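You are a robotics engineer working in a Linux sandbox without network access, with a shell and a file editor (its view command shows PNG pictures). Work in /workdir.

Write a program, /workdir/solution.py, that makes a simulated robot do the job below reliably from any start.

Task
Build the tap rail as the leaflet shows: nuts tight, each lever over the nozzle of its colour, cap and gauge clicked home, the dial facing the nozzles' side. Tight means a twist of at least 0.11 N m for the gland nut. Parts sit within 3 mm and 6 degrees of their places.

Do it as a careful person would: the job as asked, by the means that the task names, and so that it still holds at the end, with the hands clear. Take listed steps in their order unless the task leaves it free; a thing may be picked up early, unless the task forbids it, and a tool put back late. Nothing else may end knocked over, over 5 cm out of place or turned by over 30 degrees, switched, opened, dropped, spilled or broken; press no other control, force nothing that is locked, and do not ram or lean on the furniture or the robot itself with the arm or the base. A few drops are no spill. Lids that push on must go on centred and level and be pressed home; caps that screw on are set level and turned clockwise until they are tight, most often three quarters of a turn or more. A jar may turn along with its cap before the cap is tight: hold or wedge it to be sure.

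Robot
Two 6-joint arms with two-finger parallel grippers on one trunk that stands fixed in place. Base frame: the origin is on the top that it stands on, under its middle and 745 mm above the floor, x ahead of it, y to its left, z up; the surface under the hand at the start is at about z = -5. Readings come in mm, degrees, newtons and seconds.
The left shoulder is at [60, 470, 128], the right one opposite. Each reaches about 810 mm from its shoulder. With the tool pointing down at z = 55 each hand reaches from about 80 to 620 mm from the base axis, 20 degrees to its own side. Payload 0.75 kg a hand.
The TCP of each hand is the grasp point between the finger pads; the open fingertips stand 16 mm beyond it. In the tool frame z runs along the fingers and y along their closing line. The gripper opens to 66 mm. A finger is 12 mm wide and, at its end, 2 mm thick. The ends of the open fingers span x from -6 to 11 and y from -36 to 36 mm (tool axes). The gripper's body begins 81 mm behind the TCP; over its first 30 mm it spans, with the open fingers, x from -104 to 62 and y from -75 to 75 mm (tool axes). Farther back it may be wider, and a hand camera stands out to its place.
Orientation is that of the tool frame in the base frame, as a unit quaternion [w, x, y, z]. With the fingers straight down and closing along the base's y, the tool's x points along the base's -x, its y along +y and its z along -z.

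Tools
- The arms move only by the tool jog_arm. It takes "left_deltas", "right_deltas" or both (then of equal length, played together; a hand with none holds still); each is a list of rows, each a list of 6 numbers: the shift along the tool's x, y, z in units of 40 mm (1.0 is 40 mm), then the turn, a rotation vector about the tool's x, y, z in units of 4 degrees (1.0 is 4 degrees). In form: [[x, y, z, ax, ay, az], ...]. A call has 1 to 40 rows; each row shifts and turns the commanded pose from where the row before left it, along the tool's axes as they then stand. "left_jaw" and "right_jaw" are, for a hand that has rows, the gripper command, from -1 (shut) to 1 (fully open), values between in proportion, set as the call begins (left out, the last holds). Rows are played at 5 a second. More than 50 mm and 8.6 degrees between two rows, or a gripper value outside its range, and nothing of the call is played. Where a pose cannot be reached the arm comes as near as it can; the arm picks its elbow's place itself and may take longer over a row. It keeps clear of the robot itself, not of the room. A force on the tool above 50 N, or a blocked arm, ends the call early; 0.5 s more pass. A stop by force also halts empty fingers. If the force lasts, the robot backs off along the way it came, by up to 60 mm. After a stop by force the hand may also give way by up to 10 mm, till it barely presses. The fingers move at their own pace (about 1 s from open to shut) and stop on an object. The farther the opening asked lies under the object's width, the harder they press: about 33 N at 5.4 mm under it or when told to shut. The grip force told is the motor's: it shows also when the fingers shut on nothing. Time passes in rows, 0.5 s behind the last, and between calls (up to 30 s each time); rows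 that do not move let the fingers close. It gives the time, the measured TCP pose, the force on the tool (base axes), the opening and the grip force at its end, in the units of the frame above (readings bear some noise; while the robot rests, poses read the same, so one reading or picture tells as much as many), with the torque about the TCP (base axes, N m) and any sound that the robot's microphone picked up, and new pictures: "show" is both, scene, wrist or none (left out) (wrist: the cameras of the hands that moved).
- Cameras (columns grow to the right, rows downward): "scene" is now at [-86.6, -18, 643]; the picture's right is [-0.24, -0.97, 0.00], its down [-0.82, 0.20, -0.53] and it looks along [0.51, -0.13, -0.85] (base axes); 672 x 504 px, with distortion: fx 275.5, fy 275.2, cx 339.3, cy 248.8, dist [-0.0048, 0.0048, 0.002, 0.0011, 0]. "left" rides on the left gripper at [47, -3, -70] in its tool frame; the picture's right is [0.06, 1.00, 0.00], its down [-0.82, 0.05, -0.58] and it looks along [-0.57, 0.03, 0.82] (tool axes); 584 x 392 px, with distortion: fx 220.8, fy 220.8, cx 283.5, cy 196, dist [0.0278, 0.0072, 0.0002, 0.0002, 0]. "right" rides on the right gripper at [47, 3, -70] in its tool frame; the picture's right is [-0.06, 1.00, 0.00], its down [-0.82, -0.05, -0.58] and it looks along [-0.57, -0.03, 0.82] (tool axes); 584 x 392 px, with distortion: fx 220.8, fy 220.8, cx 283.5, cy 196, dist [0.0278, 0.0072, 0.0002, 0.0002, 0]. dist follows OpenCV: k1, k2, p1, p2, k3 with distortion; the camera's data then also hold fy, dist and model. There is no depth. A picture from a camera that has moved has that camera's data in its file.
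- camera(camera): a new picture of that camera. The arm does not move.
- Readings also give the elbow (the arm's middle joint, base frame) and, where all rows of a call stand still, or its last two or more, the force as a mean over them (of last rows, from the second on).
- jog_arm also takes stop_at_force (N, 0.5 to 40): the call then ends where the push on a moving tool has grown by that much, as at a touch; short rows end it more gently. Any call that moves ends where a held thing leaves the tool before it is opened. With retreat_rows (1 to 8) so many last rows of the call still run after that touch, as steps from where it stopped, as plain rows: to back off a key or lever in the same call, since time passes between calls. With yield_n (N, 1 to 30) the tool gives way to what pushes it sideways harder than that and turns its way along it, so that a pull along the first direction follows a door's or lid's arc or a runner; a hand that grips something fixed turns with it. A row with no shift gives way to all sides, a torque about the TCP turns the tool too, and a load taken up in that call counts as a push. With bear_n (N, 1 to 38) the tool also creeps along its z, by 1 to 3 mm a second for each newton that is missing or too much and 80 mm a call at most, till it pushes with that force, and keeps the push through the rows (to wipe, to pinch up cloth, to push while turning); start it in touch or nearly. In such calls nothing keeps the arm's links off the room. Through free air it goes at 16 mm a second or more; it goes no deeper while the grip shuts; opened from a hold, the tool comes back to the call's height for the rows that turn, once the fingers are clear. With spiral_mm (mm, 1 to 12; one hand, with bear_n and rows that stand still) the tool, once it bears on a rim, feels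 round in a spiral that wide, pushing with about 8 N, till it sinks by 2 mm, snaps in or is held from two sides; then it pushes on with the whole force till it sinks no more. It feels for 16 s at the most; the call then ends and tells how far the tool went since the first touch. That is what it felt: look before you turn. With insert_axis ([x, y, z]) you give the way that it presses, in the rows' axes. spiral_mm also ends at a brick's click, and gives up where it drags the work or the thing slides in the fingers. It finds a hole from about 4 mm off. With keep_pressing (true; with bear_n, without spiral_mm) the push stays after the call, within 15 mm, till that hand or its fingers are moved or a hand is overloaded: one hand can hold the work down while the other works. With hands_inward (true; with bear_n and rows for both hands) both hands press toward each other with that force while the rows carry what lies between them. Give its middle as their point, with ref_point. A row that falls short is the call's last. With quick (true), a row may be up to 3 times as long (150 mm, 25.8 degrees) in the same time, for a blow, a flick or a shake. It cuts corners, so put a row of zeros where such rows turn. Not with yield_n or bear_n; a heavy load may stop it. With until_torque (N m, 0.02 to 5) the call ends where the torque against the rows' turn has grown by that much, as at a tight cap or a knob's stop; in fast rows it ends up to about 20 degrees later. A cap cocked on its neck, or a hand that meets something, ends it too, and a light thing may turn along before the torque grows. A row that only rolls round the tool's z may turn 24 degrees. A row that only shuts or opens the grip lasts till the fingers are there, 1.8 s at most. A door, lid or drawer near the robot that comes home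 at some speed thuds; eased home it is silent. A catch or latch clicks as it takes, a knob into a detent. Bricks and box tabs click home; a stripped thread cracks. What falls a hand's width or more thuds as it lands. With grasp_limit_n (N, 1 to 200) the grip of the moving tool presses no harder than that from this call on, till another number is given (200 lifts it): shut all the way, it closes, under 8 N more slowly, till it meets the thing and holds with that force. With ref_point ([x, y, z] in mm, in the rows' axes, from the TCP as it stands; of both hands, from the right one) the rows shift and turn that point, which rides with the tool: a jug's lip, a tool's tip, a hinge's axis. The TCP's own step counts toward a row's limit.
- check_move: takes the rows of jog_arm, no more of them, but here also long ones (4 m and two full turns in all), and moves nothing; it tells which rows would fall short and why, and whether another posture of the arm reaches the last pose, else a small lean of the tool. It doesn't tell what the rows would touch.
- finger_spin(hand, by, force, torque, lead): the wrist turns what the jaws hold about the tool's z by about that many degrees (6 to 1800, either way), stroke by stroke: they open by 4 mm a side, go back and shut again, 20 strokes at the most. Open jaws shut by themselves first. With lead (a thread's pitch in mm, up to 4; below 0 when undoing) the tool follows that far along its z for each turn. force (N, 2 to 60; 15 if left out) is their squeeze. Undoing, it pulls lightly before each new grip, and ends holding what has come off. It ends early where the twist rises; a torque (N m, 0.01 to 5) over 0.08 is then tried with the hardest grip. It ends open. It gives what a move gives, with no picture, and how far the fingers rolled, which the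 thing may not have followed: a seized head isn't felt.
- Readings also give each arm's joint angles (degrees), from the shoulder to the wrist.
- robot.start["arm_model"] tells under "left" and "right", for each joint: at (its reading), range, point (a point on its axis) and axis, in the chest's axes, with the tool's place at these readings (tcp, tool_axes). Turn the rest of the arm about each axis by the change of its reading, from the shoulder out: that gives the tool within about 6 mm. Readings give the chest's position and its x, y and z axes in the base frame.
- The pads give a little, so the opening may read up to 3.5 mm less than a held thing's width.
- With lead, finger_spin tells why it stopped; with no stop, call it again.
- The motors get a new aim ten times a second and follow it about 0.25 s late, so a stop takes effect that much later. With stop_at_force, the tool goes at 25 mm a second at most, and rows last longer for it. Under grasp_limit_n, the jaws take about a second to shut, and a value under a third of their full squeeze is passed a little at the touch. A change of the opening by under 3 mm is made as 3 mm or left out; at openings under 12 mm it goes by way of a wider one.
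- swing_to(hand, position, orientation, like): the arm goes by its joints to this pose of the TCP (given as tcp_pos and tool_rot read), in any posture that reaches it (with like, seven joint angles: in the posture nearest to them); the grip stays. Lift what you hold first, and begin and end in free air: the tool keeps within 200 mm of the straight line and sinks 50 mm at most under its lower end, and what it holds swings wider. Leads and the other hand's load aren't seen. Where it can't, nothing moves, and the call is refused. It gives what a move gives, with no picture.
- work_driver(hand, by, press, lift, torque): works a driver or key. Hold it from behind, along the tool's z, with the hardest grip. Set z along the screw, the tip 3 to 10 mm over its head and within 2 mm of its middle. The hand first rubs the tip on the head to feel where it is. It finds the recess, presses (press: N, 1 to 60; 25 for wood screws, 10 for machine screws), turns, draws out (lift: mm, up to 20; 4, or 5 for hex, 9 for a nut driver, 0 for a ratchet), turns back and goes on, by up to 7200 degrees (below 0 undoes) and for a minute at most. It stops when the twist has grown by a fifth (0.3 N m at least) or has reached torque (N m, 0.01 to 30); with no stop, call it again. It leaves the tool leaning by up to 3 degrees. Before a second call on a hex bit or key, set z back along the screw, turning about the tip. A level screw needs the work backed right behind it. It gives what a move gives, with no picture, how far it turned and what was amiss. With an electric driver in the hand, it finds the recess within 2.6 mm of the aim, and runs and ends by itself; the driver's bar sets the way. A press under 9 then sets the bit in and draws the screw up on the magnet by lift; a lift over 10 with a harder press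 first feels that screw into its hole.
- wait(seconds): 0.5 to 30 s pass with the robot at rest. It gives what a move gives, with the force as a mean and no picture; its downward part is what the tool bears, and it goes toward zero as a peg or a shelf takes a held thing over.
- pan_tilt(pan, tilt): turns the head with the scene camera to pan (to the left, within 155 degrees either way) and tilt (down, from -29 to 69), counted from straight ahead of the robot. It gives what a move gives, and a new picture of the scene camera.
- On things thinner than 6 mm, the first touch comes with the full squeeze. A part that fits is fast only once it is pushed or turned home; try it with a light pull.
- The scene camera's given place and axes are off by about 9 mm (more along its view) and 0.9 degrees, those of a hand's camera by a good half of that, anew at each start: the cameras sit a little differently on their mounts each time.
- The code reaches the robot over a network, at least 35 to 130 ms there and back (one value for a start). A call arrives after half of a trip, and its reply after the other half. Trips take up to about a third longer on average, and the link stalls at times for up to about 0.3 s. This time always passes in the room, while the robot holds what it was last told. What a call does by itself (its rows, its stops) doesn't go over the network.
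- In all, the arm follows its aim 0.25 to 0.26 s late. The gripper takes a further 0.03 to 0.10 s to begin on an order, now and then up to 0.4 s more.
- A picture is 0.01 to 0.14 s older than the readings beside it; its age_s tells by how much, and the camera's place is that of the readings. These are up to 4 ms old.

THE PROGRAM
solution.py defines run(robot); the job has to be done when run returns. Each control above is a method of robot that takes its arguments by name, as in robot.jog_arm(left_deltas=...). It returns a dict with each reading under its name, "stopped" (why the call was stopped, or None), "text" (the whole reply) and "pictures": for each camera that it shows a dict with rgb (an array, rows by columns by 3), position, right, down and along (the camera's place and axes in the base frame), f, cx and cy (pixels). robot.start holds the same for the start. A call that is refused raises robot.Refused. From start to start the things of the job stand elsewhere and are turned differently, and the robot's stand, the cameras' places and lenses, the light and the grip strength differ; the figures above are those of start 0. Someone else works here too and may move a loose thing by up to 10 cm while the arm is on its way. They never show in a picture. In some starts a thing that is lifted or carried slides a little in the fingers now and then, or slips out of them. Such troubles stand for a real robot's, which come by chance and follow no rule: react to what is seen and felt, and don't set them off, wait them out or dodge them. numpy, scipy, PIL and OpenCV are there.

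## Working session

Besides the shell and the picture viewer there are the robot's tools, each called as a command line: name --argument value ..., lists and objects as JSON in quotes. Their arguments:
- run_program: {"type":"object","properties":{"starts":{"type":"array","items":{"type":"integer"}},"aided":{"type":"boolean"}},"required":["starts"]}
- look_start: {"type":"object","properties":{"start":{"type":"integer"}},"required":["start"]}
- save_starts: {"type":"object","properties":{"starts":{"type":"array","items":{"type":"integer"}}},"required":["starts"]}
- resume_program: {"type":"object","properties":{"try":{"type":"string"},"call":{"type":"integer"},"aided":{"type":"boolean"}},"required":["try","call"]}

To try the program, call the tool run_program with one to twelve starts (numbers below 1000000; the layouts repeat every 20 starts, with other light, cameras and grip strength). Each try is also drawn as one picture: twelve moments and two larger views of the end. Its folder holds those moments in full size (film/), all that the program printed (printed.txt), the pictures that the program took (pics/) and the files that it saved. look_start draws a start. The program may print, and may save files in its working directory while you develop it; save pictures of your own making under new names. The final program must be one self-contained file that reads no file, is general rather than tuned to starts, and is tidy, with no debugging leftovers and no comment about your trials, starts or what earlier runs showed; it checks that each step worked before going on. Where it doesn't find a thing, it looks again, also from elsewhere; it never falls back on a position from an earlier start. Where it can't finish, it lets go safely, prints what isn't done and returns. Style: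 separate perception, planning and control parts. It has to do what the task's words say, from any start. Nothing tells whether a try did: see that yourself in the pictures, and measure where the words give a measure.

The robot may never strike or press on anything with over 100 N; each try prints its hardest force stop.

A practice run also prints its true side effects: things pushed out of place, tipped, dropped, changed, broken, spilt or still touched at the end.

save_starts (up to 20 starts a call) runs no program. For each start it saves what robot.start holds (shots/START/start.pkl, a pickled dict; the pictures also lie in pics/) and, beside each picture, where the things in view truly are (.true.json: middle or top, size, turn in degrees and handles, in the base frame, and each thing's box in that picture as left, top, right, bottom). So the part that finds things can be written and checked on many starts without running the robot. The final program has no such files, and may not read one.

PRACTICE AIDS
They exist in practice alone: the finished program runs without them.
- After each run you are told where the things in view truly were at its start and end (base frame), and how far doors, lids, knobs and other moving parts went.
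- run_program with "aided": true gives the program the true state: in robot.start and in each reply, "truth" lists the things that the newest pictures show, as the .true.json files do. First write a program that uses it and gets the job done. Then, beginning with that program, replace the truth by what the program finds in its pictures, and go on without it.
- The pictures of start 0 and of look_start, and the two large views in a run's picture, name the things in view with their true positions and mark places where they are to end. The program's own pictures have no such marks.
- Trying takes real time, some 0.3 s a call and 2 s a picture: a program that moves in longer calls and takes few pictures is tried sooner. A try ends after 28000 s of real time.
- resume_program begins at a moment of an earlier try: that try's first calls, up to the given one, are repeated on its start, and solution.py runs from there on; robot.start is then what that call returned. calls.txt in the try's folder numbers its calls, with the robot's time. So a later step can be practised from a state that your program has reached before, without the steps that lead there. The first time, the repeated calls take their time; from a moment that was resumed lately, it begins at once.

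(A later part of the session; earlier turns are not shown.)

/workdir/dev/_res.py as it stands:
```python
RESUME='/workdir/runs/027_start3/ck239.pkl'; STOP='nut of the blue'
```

```bash
cd /workdir && cat src/70_arm.py src/80_crew.py
```

```text
# ----------------------------------------------------------------------------
# Control: the arms, with their soft and sticky joints.
# ----------------------------------------------------------------------------

class Setback(Exception):
    """A step didn't go as planned; looking again and another attempt may mend it."""


class Strayed(Setback):
    """The rail or a board isn't where it was."""


class Hopeless(Setback):
    """Trying again at once won't help."""


class Link:
    """The robot, the last readings that it gave, and the number of clicks that it has heard."""

    def __init__(self, robot):
        self.robot, self.reading, self.clicks = robot, robot.start, 0

    def call(self, control, **arguments):
        try:
            reply = getattr(self.robot, control)(**arguments)
        except self.robot.Refused as refusal:
            raise Setback(f"{control} was refused: {refusal}") from refusal
        if "left_tcp_pos" in reply:
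            self.reading = reply
        self.clicks += any(sound in str(reply.get("heard")) for sound in ("snap", "click"))
        return reply


class Arm:
    """Moves one arm to true joint angles by aiming past them as far as weight and friction need."""

    STIFFNESS = np.array([0.75, 4.4, 3.9, 0.18, 0.65, 0.18])
    BRISK, STEADY = 40.0, 16.0

    def __init__(self, link, side):
        self.link, self.side, self.linkage = link, side, Linkage(side)
        camera = stated_camera_pose(link.robot.start["pictures"][side])
        self.calibration = Calibration(self.linkage, inverse(self.stated_tool) @ camera)
        self.aim, self.aim_known, self.load, self.last_view = self.read, False, None, None
        self._forget_command()

    def _forget_command(self):
        self.goal = self.urged = self.joints
        self.way, self.trim, self.push = np.zeros((3, 6))

    def _reading(self, name):
        return self.link.reading[f"{self.side}_{name}"]

    @property
    def stated_tool(self):
        return pose(self._reading("tcp_pos"), Rotation.from_quat(np.roll(self._reading("tool_rot"), -1)).as_matrix())

    @property
    def read(self):
        return self.linkage.joints(self.stated_tool, np.inf)

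    @property
    def joints(self):
        return self.calibration.true(self.read)

    @property
    def tool(self):
        return self.linkage.tool(self.joints)

    @property
    def opening(self):
        return float(self._reading("gripper_width"))

    @property
    def force(self):
        return np.array(self._reading("ft_force"), float)

    @property
    def twist(self):
        """The torque against a clockwise turn, seen from above."""
        return float(self._reading("wrist_torque")[2])

    def view(self, reply=None):
        """The view of the hand's camera in the last reply, or a new one."""
        reply = reply or self.link.call("camera", camera=self.side)
        self.last_view = View(reply["pictures"][self.side], self.calibration.camera(self.read), self.read)
        mask_fingers(self.last_view, self.tool, self.opening)
        return self.last_view

    def take_over(self):
        """Commands the pose that the arm has, so that the command, from which all rows count, is known."""
        self._forget_command()
        aim, flip = self._aim_for(self.goal, self.push), self.linkage.sign
        tool, like = self.linkage.tool(aim), np.insert(aim * [flip, 1, 1, flip, 1, flip], 2, 0)
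        quaternion = np.roll(Rotation.from_matrix(tool[:3, :3]).as_quat(), 1)
        self.link.call("swing_to", hand=self.side, position=tool[:3, 3].tolist(),
                       orientation=quaternion.tolist(), like=like.tolist())
        self.aim, self.aim_known = aim, True

    def _aim_for(self, joints, push):
        sag = self.linkage.sag(joints)
        droop = np.array([0, -1.75 * sag[1], -0.52, 0, 0, 0])
        friction = np.array([0.11, 0.22 + abs(sag[1]), 0.42, 0.13, 0.2, 0.17])
        torque = self.linkage.jacobian(joints).T @ np.r_[np.degrees(push[:3]) / 1000, push[3:]]
        urged = joints + self.trim + torque / self.STIFFNESS
        self.goal, self.urged, self.way = joints, urged, np.clip(self.way + (urged - self.urged) / 0.15, -1, 1)
        return self.calibration.read(urged) + droop + friction * self.way

    def _rows_to(self, aim):
        step = inverse(self.linkage.tool(self.aim)) @ self.linkage.tool(aim)
        row = np.r_[step[:3, 3] / 40, rotation_vector(step) / 4].round(7)
        if np.linalg.norm(row[:3]) > 1.2 or np.linalg.norm(row[3:]) > (2.1 if row[:5].any() else 5.9):
            return self._rows_to((self.aim + aim) / 2) + self._rows_to(aim)
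        self.aim = aim
        return [row.tolist()]

    def _play(self, rows, opening=None, **options):
        if opening is not None:
            options[f"{self.side}_jaw"] = float(np.clip(2 * opening / FULL_OPENING - 1, -1, 1))
        for first in range(0, len(rows), 40):
            before = self.read
            reply = self.link.call("jog_arm", **{f"{self.side}_deltas": rows[first:first + 40]}, **options)
            if reply["stopped"] or "out of reach" in reply["text"]:
                # A stop leaves the command where the arm then was, before it sagged.
                self.aim, self.aim_known = self.read, False
                self._forget_command()
                if "torque grew" not in str(reply["stopped"]):
                    raise Setback(f"the {self.side} arm was stopped: {reply['stopped'] or 'out of reach'}")
                self.aim[:5] = before[:5]
                break
        return reply

    def follow(self, path, pace=BRISK, push=np.zeros(6), rest=0, **options):
        """Goes through these joint angles at up to pace mm a row, while its push (N, N m) changes to push."""
        path = np.vstack([self.goal, path])
        tools = [self.linkage.tool(joints) for joints in path]
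        steps = np.array([difference(b, a) for a, b in zip(tools, tools[1:])])
        lengths = np.maximum(np.linalg.norm(steps[:, :3], axis=1), 5 * np.linalg.norm(steps[:, 3:], axis=1))
        marks = np.r_[0, np.cumsum(lengths + 1e-6)]
        effort = max(marks[-1], np.linalg.norm((push - self.push) * [1, 1, 1, 50, 50, 50]))
        for count in itertools.count(1):
            speeds = np.minimum(np.minimum(np.arange(count), np.arange(count)[::-1]) + 1, 3) * pace / 3
            if speeds.sum() >= effort:
                break
        rows = []
        for share in np.cumsum(speeds) / speeds.sum():
            joints = np.array([np.interp(share * marks[-1], marks, column) for column in path.T])
            rows += self._rows_to(self._aim_for(joints, self.push + share * (push - self.push)))
        self.push = push
        return self._play(rows + [[0.0] * 6] * rest, **options)

    def slide(self, tool, pace=STEADY, **options):
        """Takes the tool to this pose in a straight line."""
        return self.follow(straight_path(self.linkage, self.goal, tool), pace, **options)

    def roll(self, angle, pace, **options):
        """Turns the last joint alone to this angle."""
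        return self.follow([np.r_[self.goal[:5], angle]], pace, **options)

    def error(self, point):
        """The shift and turn by which a point of the tool falls short of its goal."""
        return difference(self.linkage.tool(self.goal) @ pose(point), self.tool @ pose(point))

    def correct(self, point, height=False):
        """Lets the next move make up for a point's error: sideways by the wrist, which sticks least."""
        slope = carry(self.tool[:3, :3] @ point) @ self.linkage.jacobian(self.goal)
        rows, joints = ([0, 1, 2, 5], [1, 3, 4, 5]) if height else ([0, 1, 5], [3, 4, 5])
        step = np.linalg.pinv(slope[np.ix_(rows, joints)], 0.02) @ self.error(point)[rows].clip(-4, 4)
        self.trim[joints] = np.clip(self.trim[joints] + 0.7 * step, -2.5, 2.5)

    def steer(self, point, tolerance):
        """Works a point of the tool up to its goal."""
        for _ in range(3):
            error = self.error(point)
            if np.linalg.norm(error[:2]) < tolerance and error[2] > -1.6:
                break
            self.correct(point, height=error[2] < -1.6)
            self.follow([self.goal])

    def relax(self):
        """Aims at the posture that the arm has, so that it presses on nothing."""
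        self._forget_command()
        return self.follow([self.goal])

    def grip(self, opening, **options):
        rows = 2 + math.ceil(abs(self.opening - opening) / 16)
        return self._play([[0.0] * 6] * rows, opening, **options)


class Crew:
    """Both arms at one bench: one works while the other keeps out of its way."""

    def __init__(self, robot):
        self.link = Link(robot)
        self.arms = {side: Arm(self.link, side) for side in ("left", "right")}
        self.bench, self.busy = None, None

    @staticmethod
    def parking(sign):
        return pose((255, -405 * sign, 280), DOWN)

    def nearest_arms(self, point):
        return sorted(self.arms.values(), key=lambda arm: distance(arm.linkage.shoulder, point))

    def handiest_arms(self, point):
        """Both arms, the one at work first if the point is well within its reach."""
        return sorted(self.nearest_arms(point),
                      key=lambda arm: arm is not self.busy or distance(arm.linkage.shoulder, point) > 560)

    def obstacles(self, arm, without=None):
        """What the arm must keep clear of: the robot, the other arm's parked hand and the things on the bench."""
        obstacles = keep_out_shape()
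        obstacles.box((-130, -85, -260), (70, 85, 20), self.parking(-arm.linkage.sign))
        if self.bench is not None:
            obstacles.add(self.bench.obstacles(without))
            for part in self.bench.lost:
                obstacles.add(part.shape, part.pose)
        return obstacles

    def space(self, arm, opening):
        load = np.zeros((0, 3)) if arm.load is None else apply(arm.load.grasp, arm.load.shape.points[::3])
        return Space(arm.linkage, self.obstacles(arm, arm.load), opening, load)

    def planner(self, part):
        return Planner(part.kind, self.bench, {side: self.obstacles(arm, part) for side, arm in self.arms.items()})

    def travel(self, arm, tool, opening=None, **options):
        """Takes the tool to this pose by a free way, after the other arm has made room."""
        if self.busy not in (None, arm):
            self.park(self.busy)
        if not arm.aim_known:
            with contextlib.suppress(Setback):
                arm.take_over()
        self.busy, arm.trim = arm, np.zeros(6)
        path = self.space(arm, max(arm.opening, opening or 0)).route(arm.goal, arm.linkage.joints(tool))
        if path is None:
            raise Setback(f"no free way for the {arm.side} arm")
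        return arm.follow(path, opening=opening, **options)

    def park(self, arm):
        self.travel(arm, self.parking(arm.linkage.sign))
        self.busy = None

    def look_from(self, arm, tool, opening=None):
        return arm.view(self.travel(arm, tool, opening, rest=1, show="wrist"))


class Lookout:
    """Moves the cameras about to calibrate the arms and to find the things on the bench."""

    def __init__(self, crew):
        self.crew, self.survey = crew, Survey(arm.calibration for arm in crew.arms.values())

    @property
    def bench(self):
        return self.crew.bench

    def choose_view(self, arm, target, wishes, least_slant=0.0):
        """The first of the wished (wrist roll, distance, outward lean, sideways lean) that the arm can take."""
        space, outward = self.crew.space(arm, FULL_OPENING), unit((target - arm.linkage.shoulder) * [1, 1, 0])
        for roll, away, out, side in wishes:
            lean = side * outward + out * np.cross(outward, Z)
            tool = viewpoint(arm.calibration.mount, target, heading(outward) - roll, away, lean[:2])
            joints, slant = arm.linkage.joints(tool), angle_between((tool @ arm.calibration.mount)[:3, 3] - target, Z)
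            if slant >= least_slant and arm.linkage.margin(joints) > 0 and space.gap(joints) > 22:
                return tool
        return None

    def look_with_head(self):
        for pan, tilt in (0, 58), (10, 52), (-10, 52), (0, 64):
            reply = self.crew.link.call("pan_tilt", pan=pan, tilt=tilt)
            self.crew.bench = first_look(View(reply["pictures"]["scene"]))
            if self.bench is not None:
                return
        raise Setback("the rail and the parts boards are not in view")

    def calibrate_mount(self, arm):
        for opening in (44, FULL_OPENING):
            view = View(arm.grip(opening, show="wrist")["pictures"][arm.side], arm.calibration.mount)
            found = find_fingers(view, arm.opening)
            if found.support > 0.7:
                self.survey.add(arm.calibration, None, None, view, found)

    def sight(self, arm, landmark, view, reach, headings=(-3, 0, 3)):
        """Fits a landmark in a view and lets the survey learn from it."""
        view = view.seen_from(arm.calibration.camera(view.joints))
        found = find_near(landmark.shape, view, landmark.pose, reach, headings)
        if found.support < 0.55 or found.length < 500:
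            return False
        if landmark not in self.survey.landmarks:
            landmark.pose = landmark.guess = level(found.pose, self.bench.table)
        self.survey.add(arm.calibration, view.joints, landmark, view, found)
        return True

    def calibrate(self, arm):
        """Views of the rail from many postures, which show how the joints' readings are off."""
        rail, views = self.bench.rail, []
        self.calibrate_mount(arm)
        postures = [(90, 240, 0, 0), (150, 190, 10, 18), (40, 190, 25, 0), (0, 180, 8, -18),
                    (-50, 170, 0, 0), (-100, 200, 25, 12), (-150, 170, 5, -8), (-80, 150, 0, 0)]
        for roll, away, out, side in postures:
            wishes = [(roll, away + farther, out + more, side) for more in range(0, 41, 5) for farther in (0, 30)]
            tool = self.choose_view(arm, apply(rail.pose, (0, 0, BAR_TOP)), wishes)
            if tool is not None:
                view = self.crew.look_from(arm, tool, FULL_OPENING)
                headings = (-3, 0, 3) if rail in self.survey.landmarks else (-4, 0, 4, 176, 180, 184)
                if self.sight(arm, rail, view, 12 if len(views) >= 3 else 42, headings):
                    views.append(view)
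        dbg("calibrated", arm.side, len(views), arm.calibration.values)
        if len(views) < 4:
            raise Setback(f"the {arm.side} hand's camera doesn't find the rail")
        known = Shape().add(RAIL, rail.pose)
        return [anchored(view.seen_from(arm.calibration.camera(view.joints)), known) for view in views]

    def scan(self, arm, middle, half_size):
        """Views that between them show each spot of a square of the table twice, as far as the arm can."""
        obstacles, spots = self.bench.obstacles(), middle + grid(half_size, half_size, 30)
        spots = spots[obstacles.clearance(spots + 60 * Z) > 0]
        sights = []
        for target, roll in itertools.product(middle + grid(half_size, half_size, 70), (-90, 0, 90)):
            tool = self.choose_view(arm, target, [(roll, 270, out, 0) for out in (0, 12, -12, 24)])
            if tool is not None:
                view = arm.last_view.seen_from(tool @ arm.calibration.mount)
                clear = np.all([view.shows(view.project(spots + 25 * way)) for way in (X, -X, Y, -Y)], axis=0)
                sights.append((tool, view.sharpness(spots) * clear * ~obstacles.hides(spots, view.eye)))
        need, chosen = np.full(len(spots), 1.6), []
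        while sights:
            tool, shown = sights.pop(np.argmax([np.minimum(need, shown).sum() for _, shown in sights]))
            if np.minimum(need, shown).mean() < 0.04:
                break
            need = (need - shown).clip(0)
            chosen.append(tool)
        chosen.sort(key=lambda tool: arm.linkage.joints(tool)[5])
        return [self.crew.look_from(arm, tool, FULL_OPENING) for tool in chosen]

    def survey_board(self, arm):
        """Finds the arm's parts board and the leaflet exactly, and the parts on and around the board."""
        board, leaflet = self.bench.boards[arm.side], self.bench.leaflet
        views = self.scan(arm, apply(board.pose, BOARD_TOP * Z), 200)
        prior, guess = spread([15, 15, 0.1, 0.1, 0.1, 3]), level(board.pose, self.bench.table)
        starts = [likely_places(board.shape, views, [guess @ yaw], grid(24, 24, 4), 1, slack=4)[0] for yaw in yaws(90)]
        fits = [fit(board.shape, views, start, prior, WIDE[2:]) for start in starts]
        self.bench.move(board, max(fits, key=lambda found: found.support).pose)
        seen = sum(self.sight(arm, board, view, 6, [0]) for view in views)
        views = [view.seen_from(arm.calibration.camera(view.joints)) for view in views]
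        found = fit(leaflet.shape, views, level(leaflet.pose, self.bench.table), prior, (20, 16) + WIDE)
        self.bench.move(leaflet, found.pose)
        dbg("board", arm.side, [found.support for found in fits], seen, "of", len(views), "leaflet", found.support)
        self.gather(views)

    def examine(self, spot, views, kinds=tuple(KIT), looks=1):
        """Takes some close looks at a spot, and notes the part that is there, if any."""
        known = self.bench.obstacles()
        for look in range(looks):
            for arm in self.crew.handiest_arms(spot):
                roll = np.clip(arm.goal[5], -100, 100) - look * math.copysign(100, arm.goal[5])
                wishes = [(roll + other, away, out, 0) for away in (155, 185, 215) for out in (0, 15, -15, 30)
                          for other in (0, 40, -40, 80, -80, 180)]
                tool = self.choose_view(arm, spot + 25 * Z, wishes)
                if tool is not None:
                    views = views + [anchored(self.crew.look_from(arm, tool, FULL_OPENING), known)]
                    break
        found = identify(kinds, views, spot, known)
        if found is None:
            return None
        self.bench.parts.append(Part(found.kind, found.pose))
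        dbg_part("found", self.bench.parts[-1], views[-1], found)
        return self.bench.parts[-1]

    def gather(self, views):
        """Forgets the loose parts that the views show to be gone, and examines whatever else they show."""
        known = self.bench.obstacles()
        views = [anchored(view, known) for view in views]
        for part in [part for part in self.bench.parts if part.seat is None]:
            near = [view for view in best_views(views, part.middle, 3) if view.sharpness(part.middle[None]) > 0.9]
            if len(near) > 1:
                found = Scene(near, self.bench.obstacles(part), part.middle).refine(part.kind, [part.pose])
                if found.quality < 0.3:
                    dbg("gone", part.kind.name, found.quality)
                    self.bench.forget(part)
        traces, failures = Traces(views, self.bench), 0
        while failures < 2:
            spot, amount = traces.strongest()
            if amount < (12 if self.bench.missing() else 45):
                break
            part = self.examine(spot, views)
            if part is None:
                failures += amount < 45
            else:
                traces.explain(part)

    def close_views(self, point):
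        """Slanting views of a point from one side after the other, taken as they are asked for."""
        arm = self.crew.handiest_arms(point)[0]
        for roll, side in (np.clip(arm.goal[5], -90, 90), 0), (0, 22), (-90, -18), (90, 0):
            wishes = [(roll, away, out, side) for away in (135, 165, 200) for out in (15, -15, 30, 0, 40)]
            tool = self.choose_view(arm, point, wishes, least_slant=24)
            if tool is not None:
                yield self.crew.look_from(arm, tool, FULL_OPENING)

    def find_landmarks(self):
        """Finds the rail and the boards anew, in case they have been moved."""
        for landmark in [self.bench.rail, *self.bench.boards.values()]:
            middle, shape, fits = landmark.pose[:3, 3], self.bench.assembly(landmark), []
            arm = self.crew.nearest_arms(middle)[0]
            for roll in 0, 90, -90:
                tool = self.choose_view(arm, middle, [(roll, 300, out, 0) for out in (0, 12, 24, 36)])
                if tool is not None and not any(found.support > 0.6 for found in fits):
                    view = self.crew.look_from(arm, tool)
                    fits += [find_near(shape, view, landmark.pose, 6, [0]),
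                             find_near(shape, view, landmark.pose, 110, range(-30, 31, 5))]
            fits = [found for found in fits if found.support > 0.45 and found.length > 400]
            dbg("landmark", [(found.support, difference(found.pose, landmark.pose)) for found in fits])
            if fits:
                self.bench.move(landmark, max(fits, key=lambda found: found.support).pose)

    def _searches(self, kind):
        """Looks where a part was last seen, then where it may hide, then everywhere; pauses after each look."""
        last_seen = [part.middle for part in self.bench.lost if part.kind is kind][-1:]
        views = [view for spot in last_seen for view in self.comb(spot, 130)]
        yield
        if last_seen:
            self.find_landmarks()
        for spot in self.bench.hiding_places():
            if all(distance(spot[:2], other[:2]) < 130 for other in last_seen):
                yield self.examine(spot, views, [kind], 2)
        middles = [thing.pose[:3, 3] for thing in [*self.bench.boards.values(), self.bench.rail]]
        for spot in last_seen + middles:
            yield self.comb(spot, 280)

    def comb(self, point, half_size):
        spot = np.r_[point[:2], self.bench.table + BOARD_TOP]
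        views = self.scan(self.crew.nearest_arms(spot)[0], spot, half_size)
        self.gather(views)
        return views

    def search(self, kind):
        """Looks for one more part of a kind; tells whether it was found."""
        count = len(self.bench.spare(kind))
        found = any(len(self.bench.spare(kind)) > count for _ in self._searches(kind))
        self.bench.lost = [part for part in self.bench.lost if part.kind is not kind and part.kind in self.bench.missing()]
        return found
```

```bash
cd /workdir && cat src/85_hands.py
```

```text
class Handler:
    """Picks parts up, carries them, and sets, turns and presses them into place."""

    TIPS = FINGERTIP * Z
    HOPS = [(0, 0)] * 2 + [(radius * math.cos(angle), radius * math.sin(angle))
                           for radius, count in ((1.0, 6), (1.9, 8)) for angle in np.arange(count) * 2 * np.pi / count]

    def __init__(self, crew, lookout):
        self.crew, self.lookout, self.bench = crew, lookout, crew.bench

    def lose(self, part, how):
        self.bench.forget(part)
        raise Setback(f"the {part.kind.name} {how}")

    def sight_base(self, base, view, held=None):
        """Finds the rail or a board in a close view. Returns the map from the bench to the arm's reckoning."""
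        shape = self.bench.assembly(base)
        found = fit(shape, [view], base.pose, spread([2, 2, 2, 0.4, 0.4, 0.5]), NEAR, held)
        if found.support < 0.55:
            found = max(found, find_near(shape, view, base.pose, 15, clutter=held), key=lambda other: other.support)
        dbg_fit("base", shape, view, found, base.pose)
        if found.support < 0.4:
            raise Strayed("the rail or a board is no longer where it was")
        self.bench.move(base, found.pose)
        return found.pose @ inverse(base.pose)

    def anchor(self, view, part):
        """The view with its camera's pose corrected by what stands around a part."""
        if part.seat is None:
            return anchored(view, self.bench.obstacles(part))
        return view.seen_from(inverse(self.sight_base(part.seat.base, view)) @ view.pose)

    def locate(self, part, view):
        """Corrects a part's pose by a close view. Returns its pose as the arm that took the view reckons it."""
        true_view = self.anchor(view, part)
        known = self.bench.obstacles(part)
        found = refind(part, true_view, known) if part.seat is None else find_seated(part, [true_view], known)
        dbg_part("locate", part, true_view, found)
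        if found.quality > (0.42 if part.seat is None else 0.6):
            part.pose = found.pose
        elif part.seat is None:
            self.lose(part, "is no longer where it was")
        return view.pose @ inverse(true_view.pose) @ part.pose

    def inspect(self, part, views=()):
        """Finds how a part sits in its seat, from more sides if the first view leaves a doubt."""
        seen, found = [], None
        for view in itertools.islice(itertools.chain(views, self.lookout.close_views(part.middle + 15 * Z)), 3):
            seen.append(self.anchor(view, part))
            found = find_seated(part, seen, self.bench.obstacles(part))
            dbg_part("inspect", part, seen[-1], found)
            if found.quality > 0.4:
                part.pose = found.pose
            telling = part.kind not in LEVERS or angle_between(view.eye - part.middle, Z) > 22
            if found.quality > 0.62 and telling and part.seat.holds(part):
                break
        dbg("sits", part.kind.name, part.seat.error(part))
        if found is not None and found.quality <= 0.4 and not self.bench.captive(part):
            self.lose(part, "is not in its seat")

    def reach(self, part, move):
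        """Brings the open fingers around a part, looking on the way in."""
        arm, tool = self.crew.arms[move.side], part.pose @ move.tool
        view = self.crew.look_from(arm, tool @ shift(0, 0, -STANDOFF), move.opening)
        for last_look in False, True:
            before, seen = part.pose, self.locate(part, view)
            if angle_between(before[:3, 2], part.pose[:3, 2]) > 9:
                raise Setback(f"the {part.kind.name} lies otherwise than it seemed")
            spin = turn(Z, -rotation_vector(inverse(before) @ part.pose)[2] * part.kind.round)
            grip = spin @ inverse(before) @ tool
            tool = part.pose @ grip
            if not last_look:
                view = arm.view(arm.slide(seen @ grip @ shift(0, 0, -26), rest=1, show="wrist"))
        for back in 13, 5, 0:
            arm.correct(self.TIPS, height=True)
            arm.slide(seen @ grip @ shift(0, 0, -back), 10)
        arm.steer(self.TIPS, 1.0)
        dbg_arm("reached", arm)
        return arm, seen

    def grasp(self, part, move):
        arm, seen = self.reach(part, move)
        arm.grip(0)
        if not -5 < arm.opening - move.hold.width < 3:
            dbg_arm("gripped", arm)
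            self.withdraw(arm, move.opening)
            if part.seat is None:
                self.bench.forget(part)
            raise Setback(f"the {part.kind.name} didn't come between the fingers as planned")
        part.hold, part.grasp, arm.load = move.hold, squared_up(inverse(arm.tool) @ seen, move.hold), part
        return arm, seen

    @staticmethod
    def withdraw(arm, opening, **options):
        """Opens the fingers and draws them back the way they came."""
        arm.relax()
        if arm.load is not None:
            arm.load.pose, arm.load = arm.tool @ arm.load.grasp, None
        arm.grip(min(opening, FULL_OPENING))
        return arm.slide(arm.linkage.tool(arm.goal) @ shift(0, 0, -STANDOFF), rest=1, **options)

    def check_grip(self, arm):
        if arm.opening < 3:
            part, arm.load = arm.load, None
            part.pose = part.kind.standing(part.pose, np.r_[apply(arm.tool, self.TIPS)[:2], self.bench.table])
            self.lose(part, "slipped out of the fingers")

    def check_load(self, arm, view):
        """Finds how the part now sits in the fingers."""
        self.check_grip(arm)
        part, view = arm.load, view.seen_from(arm.calibration.mount)
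        found = find_in_hand(part, view)
        dbg_part("in hand", part, view, found)
        if found.quality < 0.3:
            raise Setback(f"the {part.kind.name} has shifted in the fingers")
        part.grasp, part.pose = found.pose, arm.tool @ found.pose

    def pick(self, part, move):
        arm, _ = self.grasp(part, move)
        part.seat, part.fast = None, False
        self.check_load(arm, arm.view(arm.slide(shift(0, 0, LIFT) @ arm.linkage.tool(arm.goal), rest=1, show="wrist")))
        return arm

    @staticmethod
    def lower(arm, target, rim=0.0, play=np.inf):
        """Lowers the load onto a pose, centring it over the rim. Tells how far over the pose it was stopped."""
        grasp, stalls, waits = arm.load.grasp, 0, 0
        wanted, off = (arm.linkage.tool(arm.goal) @ grasp - target)[2, 3], (arm.tool @ grasp - target)[:3, 3]
        while off[2] > 1.2 and wanted > -15 and stalls < 4 and not (stalls and arm.force[2] > 14 - 3 * stalls):
            wait = rim - 1 < off[2] < rim + 4 and np.linalg.norm(off[:2]) > 0.5 * play and waits < 4 and not stalls
            wanted -= 0 if wait else 5 if 8 < off[2] < rim - 4 else 3
            arm.correct(grasp[:3, 3])
            arm.slide(shift(0, 0, wanted) @ target @ inverse(grasp), 8)
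            before, off = off, (arm.tool @ grasp - target)[:3, 3]
            waits, stalls = waits + wait, (stalls + 1) * (before[2] - off[2] < 0.8 and not wait)
            dbg_step(arm, target, wanted)
        return off[2]

    def put(self, arm, target):
        """Sets the load down on the table or a board."""
        part = arm.load
        view = self.crew.look_from(arm, shift(0, 0, LIFT) @ target @ inverse(part.grasp))
        self.check_grip(arm)
        with contextlib.suppress(Setback):
            self.check_load(arm, view)
        if not self.crew.planner(part).manages(arm.side, part, target, 10):
            target = part.kind.standing(part.pose, np.r_[part.middle[:2], apply(target, part.shape.points)[:, 2].min()])
        reckoned = view.pose @ inverse(self.anchor(view, part).pose) @ target
        arm.slide(shift(0, 0, 8) @ reckoned @ inverse(part.grasp))
        self.lower(arm, shift(0, 0, -1) @ reckoned)
        reply = self.withdraw(arm, part.hold.width + 10, show="wrist")
        part.pose = target
        self.locate(part, arm.view(reply))

    def take_aim(self, arm, seat, yaw, view):
        """The seat's pose as the arm reckons it, from a view of the load over it."""
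        part = arm.load
        self.check_load(arm, view)
        target = self.sight_base(seat.base, view, Shape().add(part.shape, part.pose)) @ seat.pose(yaw)
        if not self.crew.planner(part).manages(arm.side, part, seat.pose(yaw), seat.rim - seat.home):
            raise Setback(f"the {part.kind.name} can't go in as it is held")
        return target

    def insert(self, arm, seat, yaw):
        """Lowers the load into a seat, trying all round it where it is stopped. Returns the seat's reckoned pose."""
        part, depth = arm.load, seat.rim - seat.home
        view = self.crew.look_from(arm, shift(0, 0, depth + HOVER) @ seat.pose(yaw) @ inverse(part.grasp))
        target, height = self.take_aim(arm, seat, yaw, view), depth + 2
        for attempt, hop in enumerate(self.HOPS):
            aside, look = shift(*np.multiply(hop, seat.play), 0), attempt in (0, 1, 4, 8, 12)
            reply = arm.slide(shift(0, 0, height + 6) @ aside @ target @ inverse(part.grasp), 10,
                              rest=look, show="wrist" if look else "none")
            if look:
                target = self.take_aim(arm, seat, yaw, arm.view(reply))
            height = self.lower(arm, aside @ target, min(height + 1, depth), seat.play)
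            dbg("hop", attempt, height)
            if height < min(2.5 + attempt, 5):
                part.seat, part.adjustments = seat, 0
                return target
        raise Setback(f"the {part.kind.name} doesn't go into its seat")

    @staticmethod
    def square(arm, target):
        """Turns the load in its seat till it heads like the target or one of its twins."""
        arm.relax()
        centre = pose((arm.tool @ arm.load.grasp)[:3, 3])
        for _ in range(4):
            turns = [difference(target, arm.tool @ arm.load.grasp @ twin)[3:] for twin in arm.load.kind.twins]
            angle = min(turns, key=np.linalg.norm)[2]
            if abs(angle) < 0.4:
                break
            tool = inverse(centre) @ arm.linkage.tool(arm.goal)
            tools = [centre @ turn(Z, share * angle) @ tool for share in np.linspace(0, 1, 16)[1:]]
            arm.follow(arm.linkage.joints(np.array(tools)), 20)

    def leave(self, arm):
        """Lets go of the load in its seat and looks how it sits."""
        part = arm.load
        self.inspect(part, [arm.view(self.withdraw(arm, part.hold.width + 10, show="wrist"))])

    def align(self, part, click=False):
        """Takes hold of a seated part, turns it to head as it should, and pushes it home if it is to click."""
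        planner, holds = self.crew.planner(part), [hold for hold in part.kind.holds if not hold.rough]
        target = part.pose @ pose(matrix=rotation(part.pose[2, :3] * -part.seat.error(part)[5]))
        move = planner.move(part.pose, [target], holds, most_roll=140)
        part.adjustments += 1
        if move is None:
            raise Setback(f"the {part.kind.name} can't be turned")
        arm, seen = self.grasp(part, move)
        target = seen @ inverse(part.pose) @ part.seat.pose()
        self.check_load(arm, arm.view())
        self.square(arm, target)
        if click:
            self.bear_down(arm, part)
        elif part.kind in LEVERS:
            self.lower(arm, target)
        self.leave(arm)

    def bear_down(self, arm, part):
        """Pushes straight down on a part, harder and harder, till it clicks."""
        clicks = self.crew.link.clicks
        for force in range(4, 49, 4):
            arm.correct(self.TIPS)
            arm.follow([arm.goal], 6, push=np.r_[-force * Z, 0, 0, 0])
            dbg_arm(f"press {force}", arm)
            part.fast |= self.crew.link.clicks > clicks
            if part.fast or np.linalg.norm(arm.force) > 41:
                break

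    def press(self, part):
        """Presses on a seated part's top with the shut fingers."""
        top = (0, 0, part.shape.points[:, 2].max())
        move = self.crew.planner(part).move(part.pose, [part.pose], [Hold(top, None, 0, (-3,))], most_roll=30)
        part.adjustments += 1
        if move is None:
            raise Setback(f"the {part.kind.name} can't be pressed")
        arm, _ = self.reach(part, move._replace(opening=0))
        arm.slide(shift(0, 0, -3) @ arm.linkage.tool(arm.goal), 4)
        self.bear_down(arm, part)
        arm.follow([arm.goal], 15)
        arm.slide(shift(0, 0, 12) @ arm.linkage.tool(arm.goal))
        self.inspect(part, [arm.view(self.withdraw(arm, 16, show="wrist"))])

    def wrench(self, nut, grip):
        """The arm that can roll its hand farthest about a seated nut, and its first and last roll."""
        options = []
        for arm in self.crew.arms.values():
            space = Space(arm.linkage, self.crew.obstacles(arm, nut), 50)
            joints, high = (arm.linkage.joints(shift(0, 0, z) @ nut.seat.pose() @ grip) for z in (-4, 45))
            margin = min(arm.linkage.margin(np.r_[each[:5], 0]) for each in (joints, high))
            free = {roll: space.gap(np.r_[joints[:5], roll]) > 5 for roll in range(-160, 161, 10)}
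            for is_free, run in itertools.groupby(free, free.get):
                first, *_, last = 2 * list(run)
                if is_free and margin > -2 and last - first >= 60:
                    options.append((last - first + 6 * min(margin, 40), arm.side, first, last))
        if not options:
            raise Hopeless("no hand can turn the gland nut")
        _, side, first, last = max(options)
        return self.crew.arms[side], first, last

    def screw_down(self, nut):
        """Turns a nut clockwise, stroke by stroke, till the wrist feels it tight."""
        grip = pose((0, 0, 13), DOWN)
        arm, first, last = self.wrench(nut, grip)

        def posture(place):
            return np.r_[arm.linkage.joints(level(place, place[2, 3] - nut.sunk) @ grip)[:5], first]

        view = self.crew.look_from(arm, shift(0, 0, 45) @ arm.linkage.tool(posture(nut.seat.pose())), 50)
        seen = self.sight_base(self.bench.rail, view) @ nut.seat.pose()
        arm.slide(shift(0, 0, 22) @ arm.linkage.tool(posture(seen)))
        arm.correct(self.TIPS, height=True)
        for _ in range(math.ceil(1800 / (last - first))):
            arm.follow([posture(seen)], arm.STEADY)
            arm.steer(self.TIPS, 1.2)
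            arm.grip(0)
            if abs(arm.opening - NUT.holds[0].width) > 5:
                break
            arm.relax()
            nut.fast = self.stroke(arm, nut, last)
            arm.relax()
            arm.grip(50)
            if nut.fast:
                break
            arm.roll(first, 110)
        self.inspect(nut, [arm.view(self.withdraw(arm, 50, show="wrist"))])
        if not nut.fast:
            raise Setback("the gland nut doesn't get tight")
        nut.pose = level(nut.seat.pose(), self.bench.table + NUT_DOWN)

    @staticmethod
    def stroke(arm, nut, last):
        """Rolls the hand on to the last roll, or till the nut is tight; tells whether it is."""
        first, free = arm.goal[5], (nut.seat.home - nut.sunk - NUT_DOWN - 0.3) / THREAD_PITCH * 360
        for roll, pace in (min(first + free, last), 60), (last, 20):
            if roll > arm.goal[5] and arm.roll(roll, pace, until_torque=0.12)["stopped"]:
                break
        dbg_arm("stroke", arm)
        while arm.twist < TIGHT and arm.goal[5] < (last + 6 if arm.twist > 0.12 else last - 1):
            arm.roll(arm.goal[5] + 1.2, 20)
            dbg_arm("more", arm)
        nut.sunk += (arm.joints[5] - first) / 360 * THREAD_PITCH
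        return arm.twist >= TIGHT

    def put_away(self, arm):
        """Sets the load down wherever the arm can, so that it can be taken up afresh."""
        part, planner = arm.load, self.crew.planner(arm.load)
        if apply(arm.tool @ part.grasp, part.shape.points)[:, 2].min() < self.bench.table + 90:
            arm.slide(shift(0, 0, 35) @ arm.linkage.tool(arm.goal))
        for stages, holder in planner.stages(part.middle):
            target = None if holder else planner.best_target(arm.side, part, stages, LIFT)
            if target is not None:
                return self.put(arm, target)
        spot = min(planner.free_spots(part.middle), key=lambda spot: distance(spot, arm.linkage.shoulder))
        return self.put(arm, part.kind.standing(arm.tool @ part.grasp, spot))

    def free_hand(self, arm):
        """Gets a hand empty and out of any tight spot."""
        if arm.load is None:
            if arm is self.crew.busy and self.crew.space(arm, arm.opening).gap(arm.joints) < 12:
                self.withdraw(arm, arm.opening + 6)
        elif arm.load.seat is not None:
            self.leave(arm)
        else:
            arm.grip(0)
            self.check_grip(arm)
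            self.put_away(arm)
```

```bash
cd /workdir && cat src/90_job.py dev/dbg.py dev/build.sh dev/res.sh dev/L
```

```text
# ----------------------------------------------------------------------------
# The job.
# ----------------------------------------------------------------------------

Step = collections.namedtuple("Step", "name seat under")


def leaflet_steps(rail, levers):
    """The steps in the leaflet's order; each names the step whose part must be in place under its own."""
    plugs, nuts, handles = [], [], []
    for x, lever in zip(BOSSES, levers):
        tap = lever.name.replace("lever", "tap")
        plugs.append(Step(f"plug of the {tap}", Seat(PLUG, rail, x, 0, BOSS_TOP, 29, 2.0), None))
        nuts.append(Step(f"nut of the {tap}, tight", Seat(NUT, rail, x, 0, 75.3, 49, 1.4), plugs[-1]))
        handles.append(Step(f"{lever.name} over its nozzle", Seat(lever, rail, x, 0, 83, 72, 0.9), nuts[-1]))
    cap = Step("blanking cap, clicked home", Seat(CAP, rail, SPIGOT, 0, SPIGOT_TOP, 34, 1.0), None)
    gauge = Step("pressure gauge, clicked home", Seat(GAUGE, rail, SOCKET, 0, SOCKET_TOP, 30, 1.0), None)
    return [*plugs, *nuts, *handles, cap, gauge]


class Job:
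    """Builds the tap rail step by step, and checks each step before it goes on."""

    SETBACKS = 10

    def __init__(self, robot):
        self.crew = Crew(robot)
        self.lookout, self.handler = None, None
        self.steps, self.done = [], set()

    def prepare(self):
        """Calibrates the arms, finds all things, and reads the nozzles' colours."""
        self.lookout, self.crew.bench, views = Lookout(self.crew), None, []
        for arm in self.crew.arms.values():
            arm.calibration.values[:] = 0
            self.crew.park(arm)
        self.lookout.look_with_head()
        for side in "right", "left":
            views = self.lookout.calibrate(self.crew.arms[side])
            self.lookout.survey_board(self.crew.arms[side])
        bench = self.crew.bench
        for kind in list(bench.missing().elements()):
            if kind in bench.missing():
                self.lookout.search(kind)
        self.steps = leaflet_steps(bench.rail, nozzle_colours(views, bench.rail))
        self.handler = Handler(self.crew, self.lookout)

    def part_in(self, seat):
        return next((part for part in self.crew.bench.parts if part.seat is seat), None)

    def targets(self, step):
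        """The poses in which the step's part may go in, and the cost of each."""
        seat = step.seat
        if seat.kind in LEVERS:
            plug = self.part_in(step.under.under.seat)
            return [seat.pose(plug.seat.error(plug)[5]) @ twin for twin in seat.kind.twins], 0.0
        angles = range(0, 360, 10 if seat.kind is PLUG else 15) if seat.kind.round else [0]
        return [seat.pose(angle) for angle in angles], [2.5 * (seat.kind is PLUG and angle % 180 != 0) for angle in angles]

    def choose_move(self, step):
        """The loose part that is best brought to the step's seat, and its first move."""
        seat, bench = step.seat, self.crew.bench
        if not bench.spare(seat.kind) or any(part.kind is seat.kind for part in bench.lost):
            self.lookout.search(seat.kind)
        loose = bench.spare(seat.kind)
        if not loose:
            raise Hopeless(f"no {seat.kind.name} is to be found")
        in_the_way = [part for part in loose if RAIL.clearance(apply(inverse(bench.rail.pose), part.middle)) < 30]
        targets, extras = self.targets(step)
        plans = [(self.crew.planner(part).first_move(part.pose, targets, seat, extras), part) for part in loose]
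        if not any(move for move, _ in plans):
            self.handler.lose(loose[0], "can't be taken as it seems to lie")
        return min((plan for plan in plans if plan[0]), key=lambda plan: (plan[1] not in in_the_way, plan[0].cost))

    def bring(self, step):
        """Makes one move that brings a loose part nearer to the step's seat, or into it."""
        bench, (move, part) = self.crew.bench, self.choose_move(step)
        dbg_move(part, move)
        with bench.trying(part.pose @ move.tool):
            arm = self.handler.pick(part, move)
        with bench.trying(move.target @ move.tool):
            if move.seat is None:
                self.handler.put(arm, move.target)
            else:
                self.set_in(step, arm, move.seat, move.target)

    def set_in(self, step, arm, seat, target):
        """Sets the arm's load into the step's seat or a holder, and lets go of it."""
        part, planner, rise = arm.load, self.crew.planner(arm.load), seat.rim - seat.home + 6
        if seat is step.seat and not planner.manages(arm.side, part, target, rise):
            targets, extras = self.targets(step)
            target = planner.best_target(arm.side, part, targets, rise, extras)
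            if target is None:
                raise Setback(f"the {part.kind.name} can't go in as it is held")
        if target[2, 2] < 0:
            part.grasp = part.grasp @ part.kind.twins[1]
        yaw, clicks = heading(target[:3, 1]) - heading(seat.pose()[:3, 1]), self.crew.link.clicks
        reckoned = self.handler.insert(arm, seat, yaw)
        part.fast = part.kind in (CAP, GAUGE) and seat is step.seat and self.crew.link.clicks > clicks
        if seat.kind in LEVERS:
            self.handler.square(arm, reckoned @ turn(Z, -yaw))
        self.handler.leave(arm)

    def settle(self, part):
        """Does the next thing that a part in its seat needs; tells whether it needed nothing."""
        _, _, height, _, _, yaw = part.seat.error(part)
        askew = abs(yaw) > (3.0 if part.kind.round or part.fast else 1.2) + 0.6 * part.adjustments
        proud = part.kind in LEVERS and height > 2.3 + 0.4 * part.adjustments
        if part.fast and (part.kind is not GAUGE or not askew):
            return True
        if not part.fast and not part.seat.holds(part):
            part.seat = None
        elif part.kind is NUT:
            self.handler.screw_down(part)
        elif part.kind is CAP or part.kind is GAUGE and part.adjustments > 1 and not askew:
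            self.handler.press(part)
        elif part.kind is GAUGE or askew or proud:
            self.handler.align(part, click=part.kind is GAUGE and not part.fast)
        else:
            return True
        return False

    def advance(self, step, look):
        """Does the next thing that a step needs, after a look at its seat if asked; tells whether it is done."""
        for arm in self.crew.arms.values():
            self.handler.free_hand(arm)
        part = self.part_in(step.seat)
        if part is not None:
            if look:
                self.handler.inspect(part)
            return self.settle(part)
        if step.seat.kind in LEVERS:
            plug = self.part_in(step.under.under.seat)
            if look:
                self.handler.inspect(plug)
            if abs(plug.seat.error(plug)[5]) > 12 + 4 * plug.adjustments:
                self.handler.align(plug)
                return False
        self.bring(step)
        return False

    def do(self, step):
        """Works at a step through its setbacks; tells whether it got done."""
        setbacks, look, strayed = 0, True, False
        self.crew.bench.failed_grips.clear()
        for _ in range(2 * self.SETBACKS):
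            try:
                if strayed:
                    self.lookout.find_landmarks()
                if self.advance(step, look):
                    return True
                look = strayed = False
            except Setback as setback:
                print(f"{step.name}: {setback}")
                dbg_setback()
                setbacks, look, strayed = setbacks + 1, True, isinstance(setback, Strayed)
                if setbacks == self.SETBACKS or isinstance(setback, Hopeless):
                    break
        return False

    def build(self):
        """Goes through the steps, and once more to check what can still be seen and to mend what is amiss."""
        for checking in False, True:
            for step in self.steps:
                due = step not in self.done or checking and step.seat.kind not in (PLUG, NUT)
                if due and (step.under is None or step.under in self.done):
                    dbg_checkpoint(self, step.name, checking)
                    self.done.discard(step)
                    if self.do(step):
                        self.done.add(step)

    def finish(self):
        """Lets go, takes the hands clear, and tells how far the job has got."""
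        for arm, _ in itertools.product(self.crew.arms.values(), range(3)):
            with contextlib.suppress(Setback):
                if self.handler is not None:
                    self.handler.free_hand(arm)
                if arm is self.crew.busy:
                    self.crew.park(arm)
        undone = [step.name for step in self.steps if step not in self.done] if self.steps else ["all steps"]
        print("Not done: " + "; ".join(undone) if undone else "The tap rail is built.")


def run(robot):
    job = Job(robot)
    for _ in range(3):
        try:
            job.prepare()
            break
        except Setback as setback:
            print(f"looking around: {setback}")
    job.build()
    job.finish()


import pickle, time, os, traceback
np.set_printoptions(suppress=True,linewidth=200,precision=1)
class LogBot:
    def __init__(s,robot):
        s._r=robot; s.start=robot.start; s.Refused=robot.Refused; s.n=0; s.last=robot.start; s.truth=robot.start.get('truth',[]); s.pics={}; s.notes=[]; s.t0=time.time()
    def __getattr__(s,name):
        if name.startswith('__'): raise AttributeError(name)
        f=getattr(s._r,name)
        def g(**k):
            s.n+=1; r=f(**k); s.last=r
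            if r.get('pictures'): s.truth=r.get('truth',[]); watch(s.truth)
            if time.time()-s.t0>LIMIT: dbg('TIMEOUT'); s.t0+=1e5; raise SystemExit
            x=[l for l in r['text'].split('\n') if l.strip() and not l.startswith(('t:','left_','right_','chest','head','truth','left joints','right joints'))]
            if x and name!='camera': dbg('  !',name,' | '.join(x)[:300])
            return r
        return g
def dump(o,path):
    named={id(v):k for k,v in globals().items() if (isinstance(v,type) and v.__module__ in(Shape.__module__,Fit.__module__)) or type(v).__name__ in('Shape','Kind')}
    named.update({id(v):f'LEVERS[{i}]' for i,v in enumerate(LEVERS)}); named[id(BOT)]='BOT'
    class P(pickle.Pickler):
        def persistent_id(s,x): return named.get(id(x))
    with open(path,'wb') as f: P(f,4).dump(o)
def load(path):
    class U(pickle.Unpickler):
        def persistent_load(s,k): return eval(k)
    return U(open(path,'rb')).load()
def fmt(x):
    if isinstance(x,(float,np.floating)): return f'{x:.2f}'
    if isinstance(x,np.ndarray) and x.ndim==1: return '['+' '.join(f'{v:.1f}' for v in x)+']'
    if isinstance(x,(list,tuple)): return '('+' '.join(map(fmt,x))+')'
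    return str(x)
BOT=None
def dbg(*a):
    if BOT:
        with open('log.txt','a') as f: f.write(str(BOT.n)+' '+' '.join(map(fmt,a))+'\n')
import builtins
def print(*a,**k):
    dbg(*a)
    if not BOT or str(a[0]).startswith(('Not done','The tap')): builtins.print(*a,**k)
def keep(view):
    k=id(view.rgb)
    if k not in BOT.pics: BOT.pics[k]=(view.rgb,dict(rgb=cv2.imencode('.webp',view.rgb,[cv2.IMWRITE_WEBP_QUALITY,101])[1],f=view.focal[0],fy=view.focal[1],cx=view.centre[0],cy=view.centre[1],dist=view.distortion,covered=np.packbits(view.covered),cl=view.closing_line,hg=view.half_gap))
    return k,view.pose
def truth_near(p,name):
    ts=[t for t in BOT.truth if name.split()[0] in t['name']]
    if not ts: return ''
    t=min(ts,key=lambda t:distance(t['centre'],p)); return f"T{fmt(np.array(t['centre'])-p)} yaw{t['yaw']:.0f} tilt{t['tilt']}"
def dbg_part(label,part,view,found):
    old=part.grasp if label=='in hand' else part.pose
    BOT.notes.append((BOT.n,label,part.shape,keep(view),found.pose,old,copy.copy(part)))
    w=found.pose if label!='in hand' else [a for a in JOB.crew.arms.values() if a.load is part][0].tool@found.pose
    dbg(label,part.kind.name,'q',found.quality,round(found.merit),difference(found.pose,old) if label!='found' else found.pose[:3,3],f'yaw{heading(w[:3,0]):.0f} tilt{angle_between(w[:3,2],Z):.0f}',truth_near(apply(w,part.kind.middle),part.kind.name))
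def dbg_fit(label,shape,view,found,old):
    BOT.notes.append((BOT.n,label,shape,keep(view),found.pose,old,None)); d=difference(found.pose,old)
    if found.support<.7 or np.abs(d).max()>2: dbg(label,'s',found.support,round(found.length),d)
def dbg_arm(label,arm):
    dbg(label,'err',difference(arm.tool,arm.linkage.tool(arm.goal)),'F',arm.force,'T',arm.twist,'w',arm.opening,'roll',round(arm.joints[5]))
def dbg_step(arm,target,wanted):
    dbg('   low',f'{wanted:.0f}',difference(arm.tool@arm.load.grasp,target)[:3],f'Fz {arm.force[2]:.0f}')
def dbg_move(part,m):
    t=lambda T:round(angle_between((T@m.tool)[:3,2],-Z))
    dbg('MOVE',part.kind.name,part.middle,m.side,'hold',m.hold.point,'tilts',t(part.pose),t(m.target),'open',m.opening,'to',m.target[:3,3],'seat' if m.seat else 'table','cost',m.cost,f'cpu {time.process_time():.0f}')
def dbg_setback():
    dbg('SETBACK',' < '.join(f'{f.name}' for f in traceback.extract_tb(__import__('sys').exc_info()[2])[::-1]))
def flush():
    if BOT.notes: dump((BOT.notes,{k:v[1] for k,v in BOT.pics.items()}),f'notes{BOT.n:04d}.pkl'); BOT.notes=[]; BOT.pics={}
def dbg_checkpoint(job,label,checking):
    if checking: return
    for a in job.crew.arms.values():
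        if a.last_view is not None: a.last_view=copy.copy(a.last_view); a.last_view.edge_maps={}; a.last_view.image=a.last_view.rgb=None
    flush(); dump((BOT.n,job),f'ck{BOT.n}.pkl'); dbg('=====',label,f'real {time.time()-BOT.t0:.0f} cpu {time.process_time():.0f} sim {BOT.last.get("t")}')
    if STOP and STOP in label: raise SystemExit
def verdict():
    r=BOT.pan_tilt(pan=0,tilt=60); T=r.get('truth') or []
    rail=[t for t in T if t['name']=='tap rail']
    if not rail: return
    R=pose(rail[0]['centre'][:2]+[rail[0]['foot_top_z'][0]],rotation(Z*rail[0]['yaw']))
    for t in T:
        if 'rail' not in t['name']: print('END',t['name'],fmt(apply(inverse(R),t['centre'])),'yaw',wrap(t['yaw']-rail[0]['yaw']),'tilt',t['tilt'])
RESUME=None; STOP=None; LIMIT=1500; SEEN={}; JLOG=[]
def watch(T):
    held=[a.load.kind.name.split()[0] for a in JOB.crew.arms.values() if a.load is not None]
    for t in T:
        k=t['name'].split()[0]
        if k in('taper','gland') or 'leaflet' in t['name']: continue
        key=t['name']+(str(t['centre'][1]>0) if 'board' in t['name'] else ''); s=SEEN.get(key)
        if k in held: SEEN.pop(key,None); continue
        if s is None: SEEN[key]=dict(t); continue
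        if distance(s['centre'],t['centre'])>1.8 or abs(wrap(s['yaw']-t['yaw']))>1.5 or abs(s['tilt']-t['tilt'])>2:
            dbg('CHANGED',t['name'],np.array(s['centre']),s['yaw'],s['tilt'],'->',np.array(t['centre']),t['yaw'],t['tilt']); s.update(t)
_play=Arm._play
def _play2(s,rows,*a,**k):
    r=_play(s,rows,*a,**k); JLOG.append(np.r_[BOT.n,s.linkage.sign,len(rows),s.aim,s.read,s.way,s.joints-s.goal,s.trim,s.force,s.push[2]]); return r
Arm._play=_play2
real_run=run
class Job(Job):
    def __init__(s,robot):
        global JOB; JOB=s; super().__init__(robot)
def run(robot):
    global BOT,JOB
    BOT=LogBot(robot)
    try:
        if RESUME:
            BOT.n,JOB=load(RESUME); JOB.crew.link.reading=robot.start; JOB.build(); JOB.finish()
        else: real_run(BOT)
    except SystemExit: pass
    finally:
        flush(); np.save('jlog.npy',np.array(JLOG)); verdict(); dbg('total',f'real {time.time()-BOT.t0:.0f} cpu {time.process_time():.0f}')
SPY=None
def _play3(s,rows,*a,**k):
    r=_play2(s,rows,*a,**k)
    if SPY and any(f.name in SPY[0] for f in traceback.extract_stack()):
        T=BOT._r.camera(camera=s.side).get('truth',[])
        dbg('SPY',traceback.extract_stack()[-2].name,len(rows),'tips',apply(s.tool,FINGERTIP*Z),'ax',np.degrees(s.tool[:2,2]),'roll',round(s.joints[5]),'F',s.force,[(np.array(t['centre']),round(t['yaw']),t['tilt']) for t in T if t['name']==SPY[1]])
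    return r
Arm._play=_play3
#!/bin/sh
# build.sh [extra dev files]
cd /workdir; cat src/*.py > solution.py
for f in "$@"; do cat dev/$f >> solution.py; done
python -c "import ast;ast.parse(open('/workdir/solution.py').read())" && wc -l solution.py
#!/bin/sh
# res.sh rundir call [stop]
cd /workdir; echo "RESUME='/workdir/runs/$1/ck$2.pkl'; STOP='$3'" > dev/_res.py; sh dev/build.sh dbg.py _res.py
#!/bin/sh
# L run [egrep -v pattern]: short log
for d in /workdir/runs/$(printf %03d $1)_start${2:-*}; do echo "## $(basename $d)"; tail -3 $d/printed.txt | grep -v "^The tap" | cut -c1-200; python3 /workdir/dev/short.py $d/log.txt; done
```

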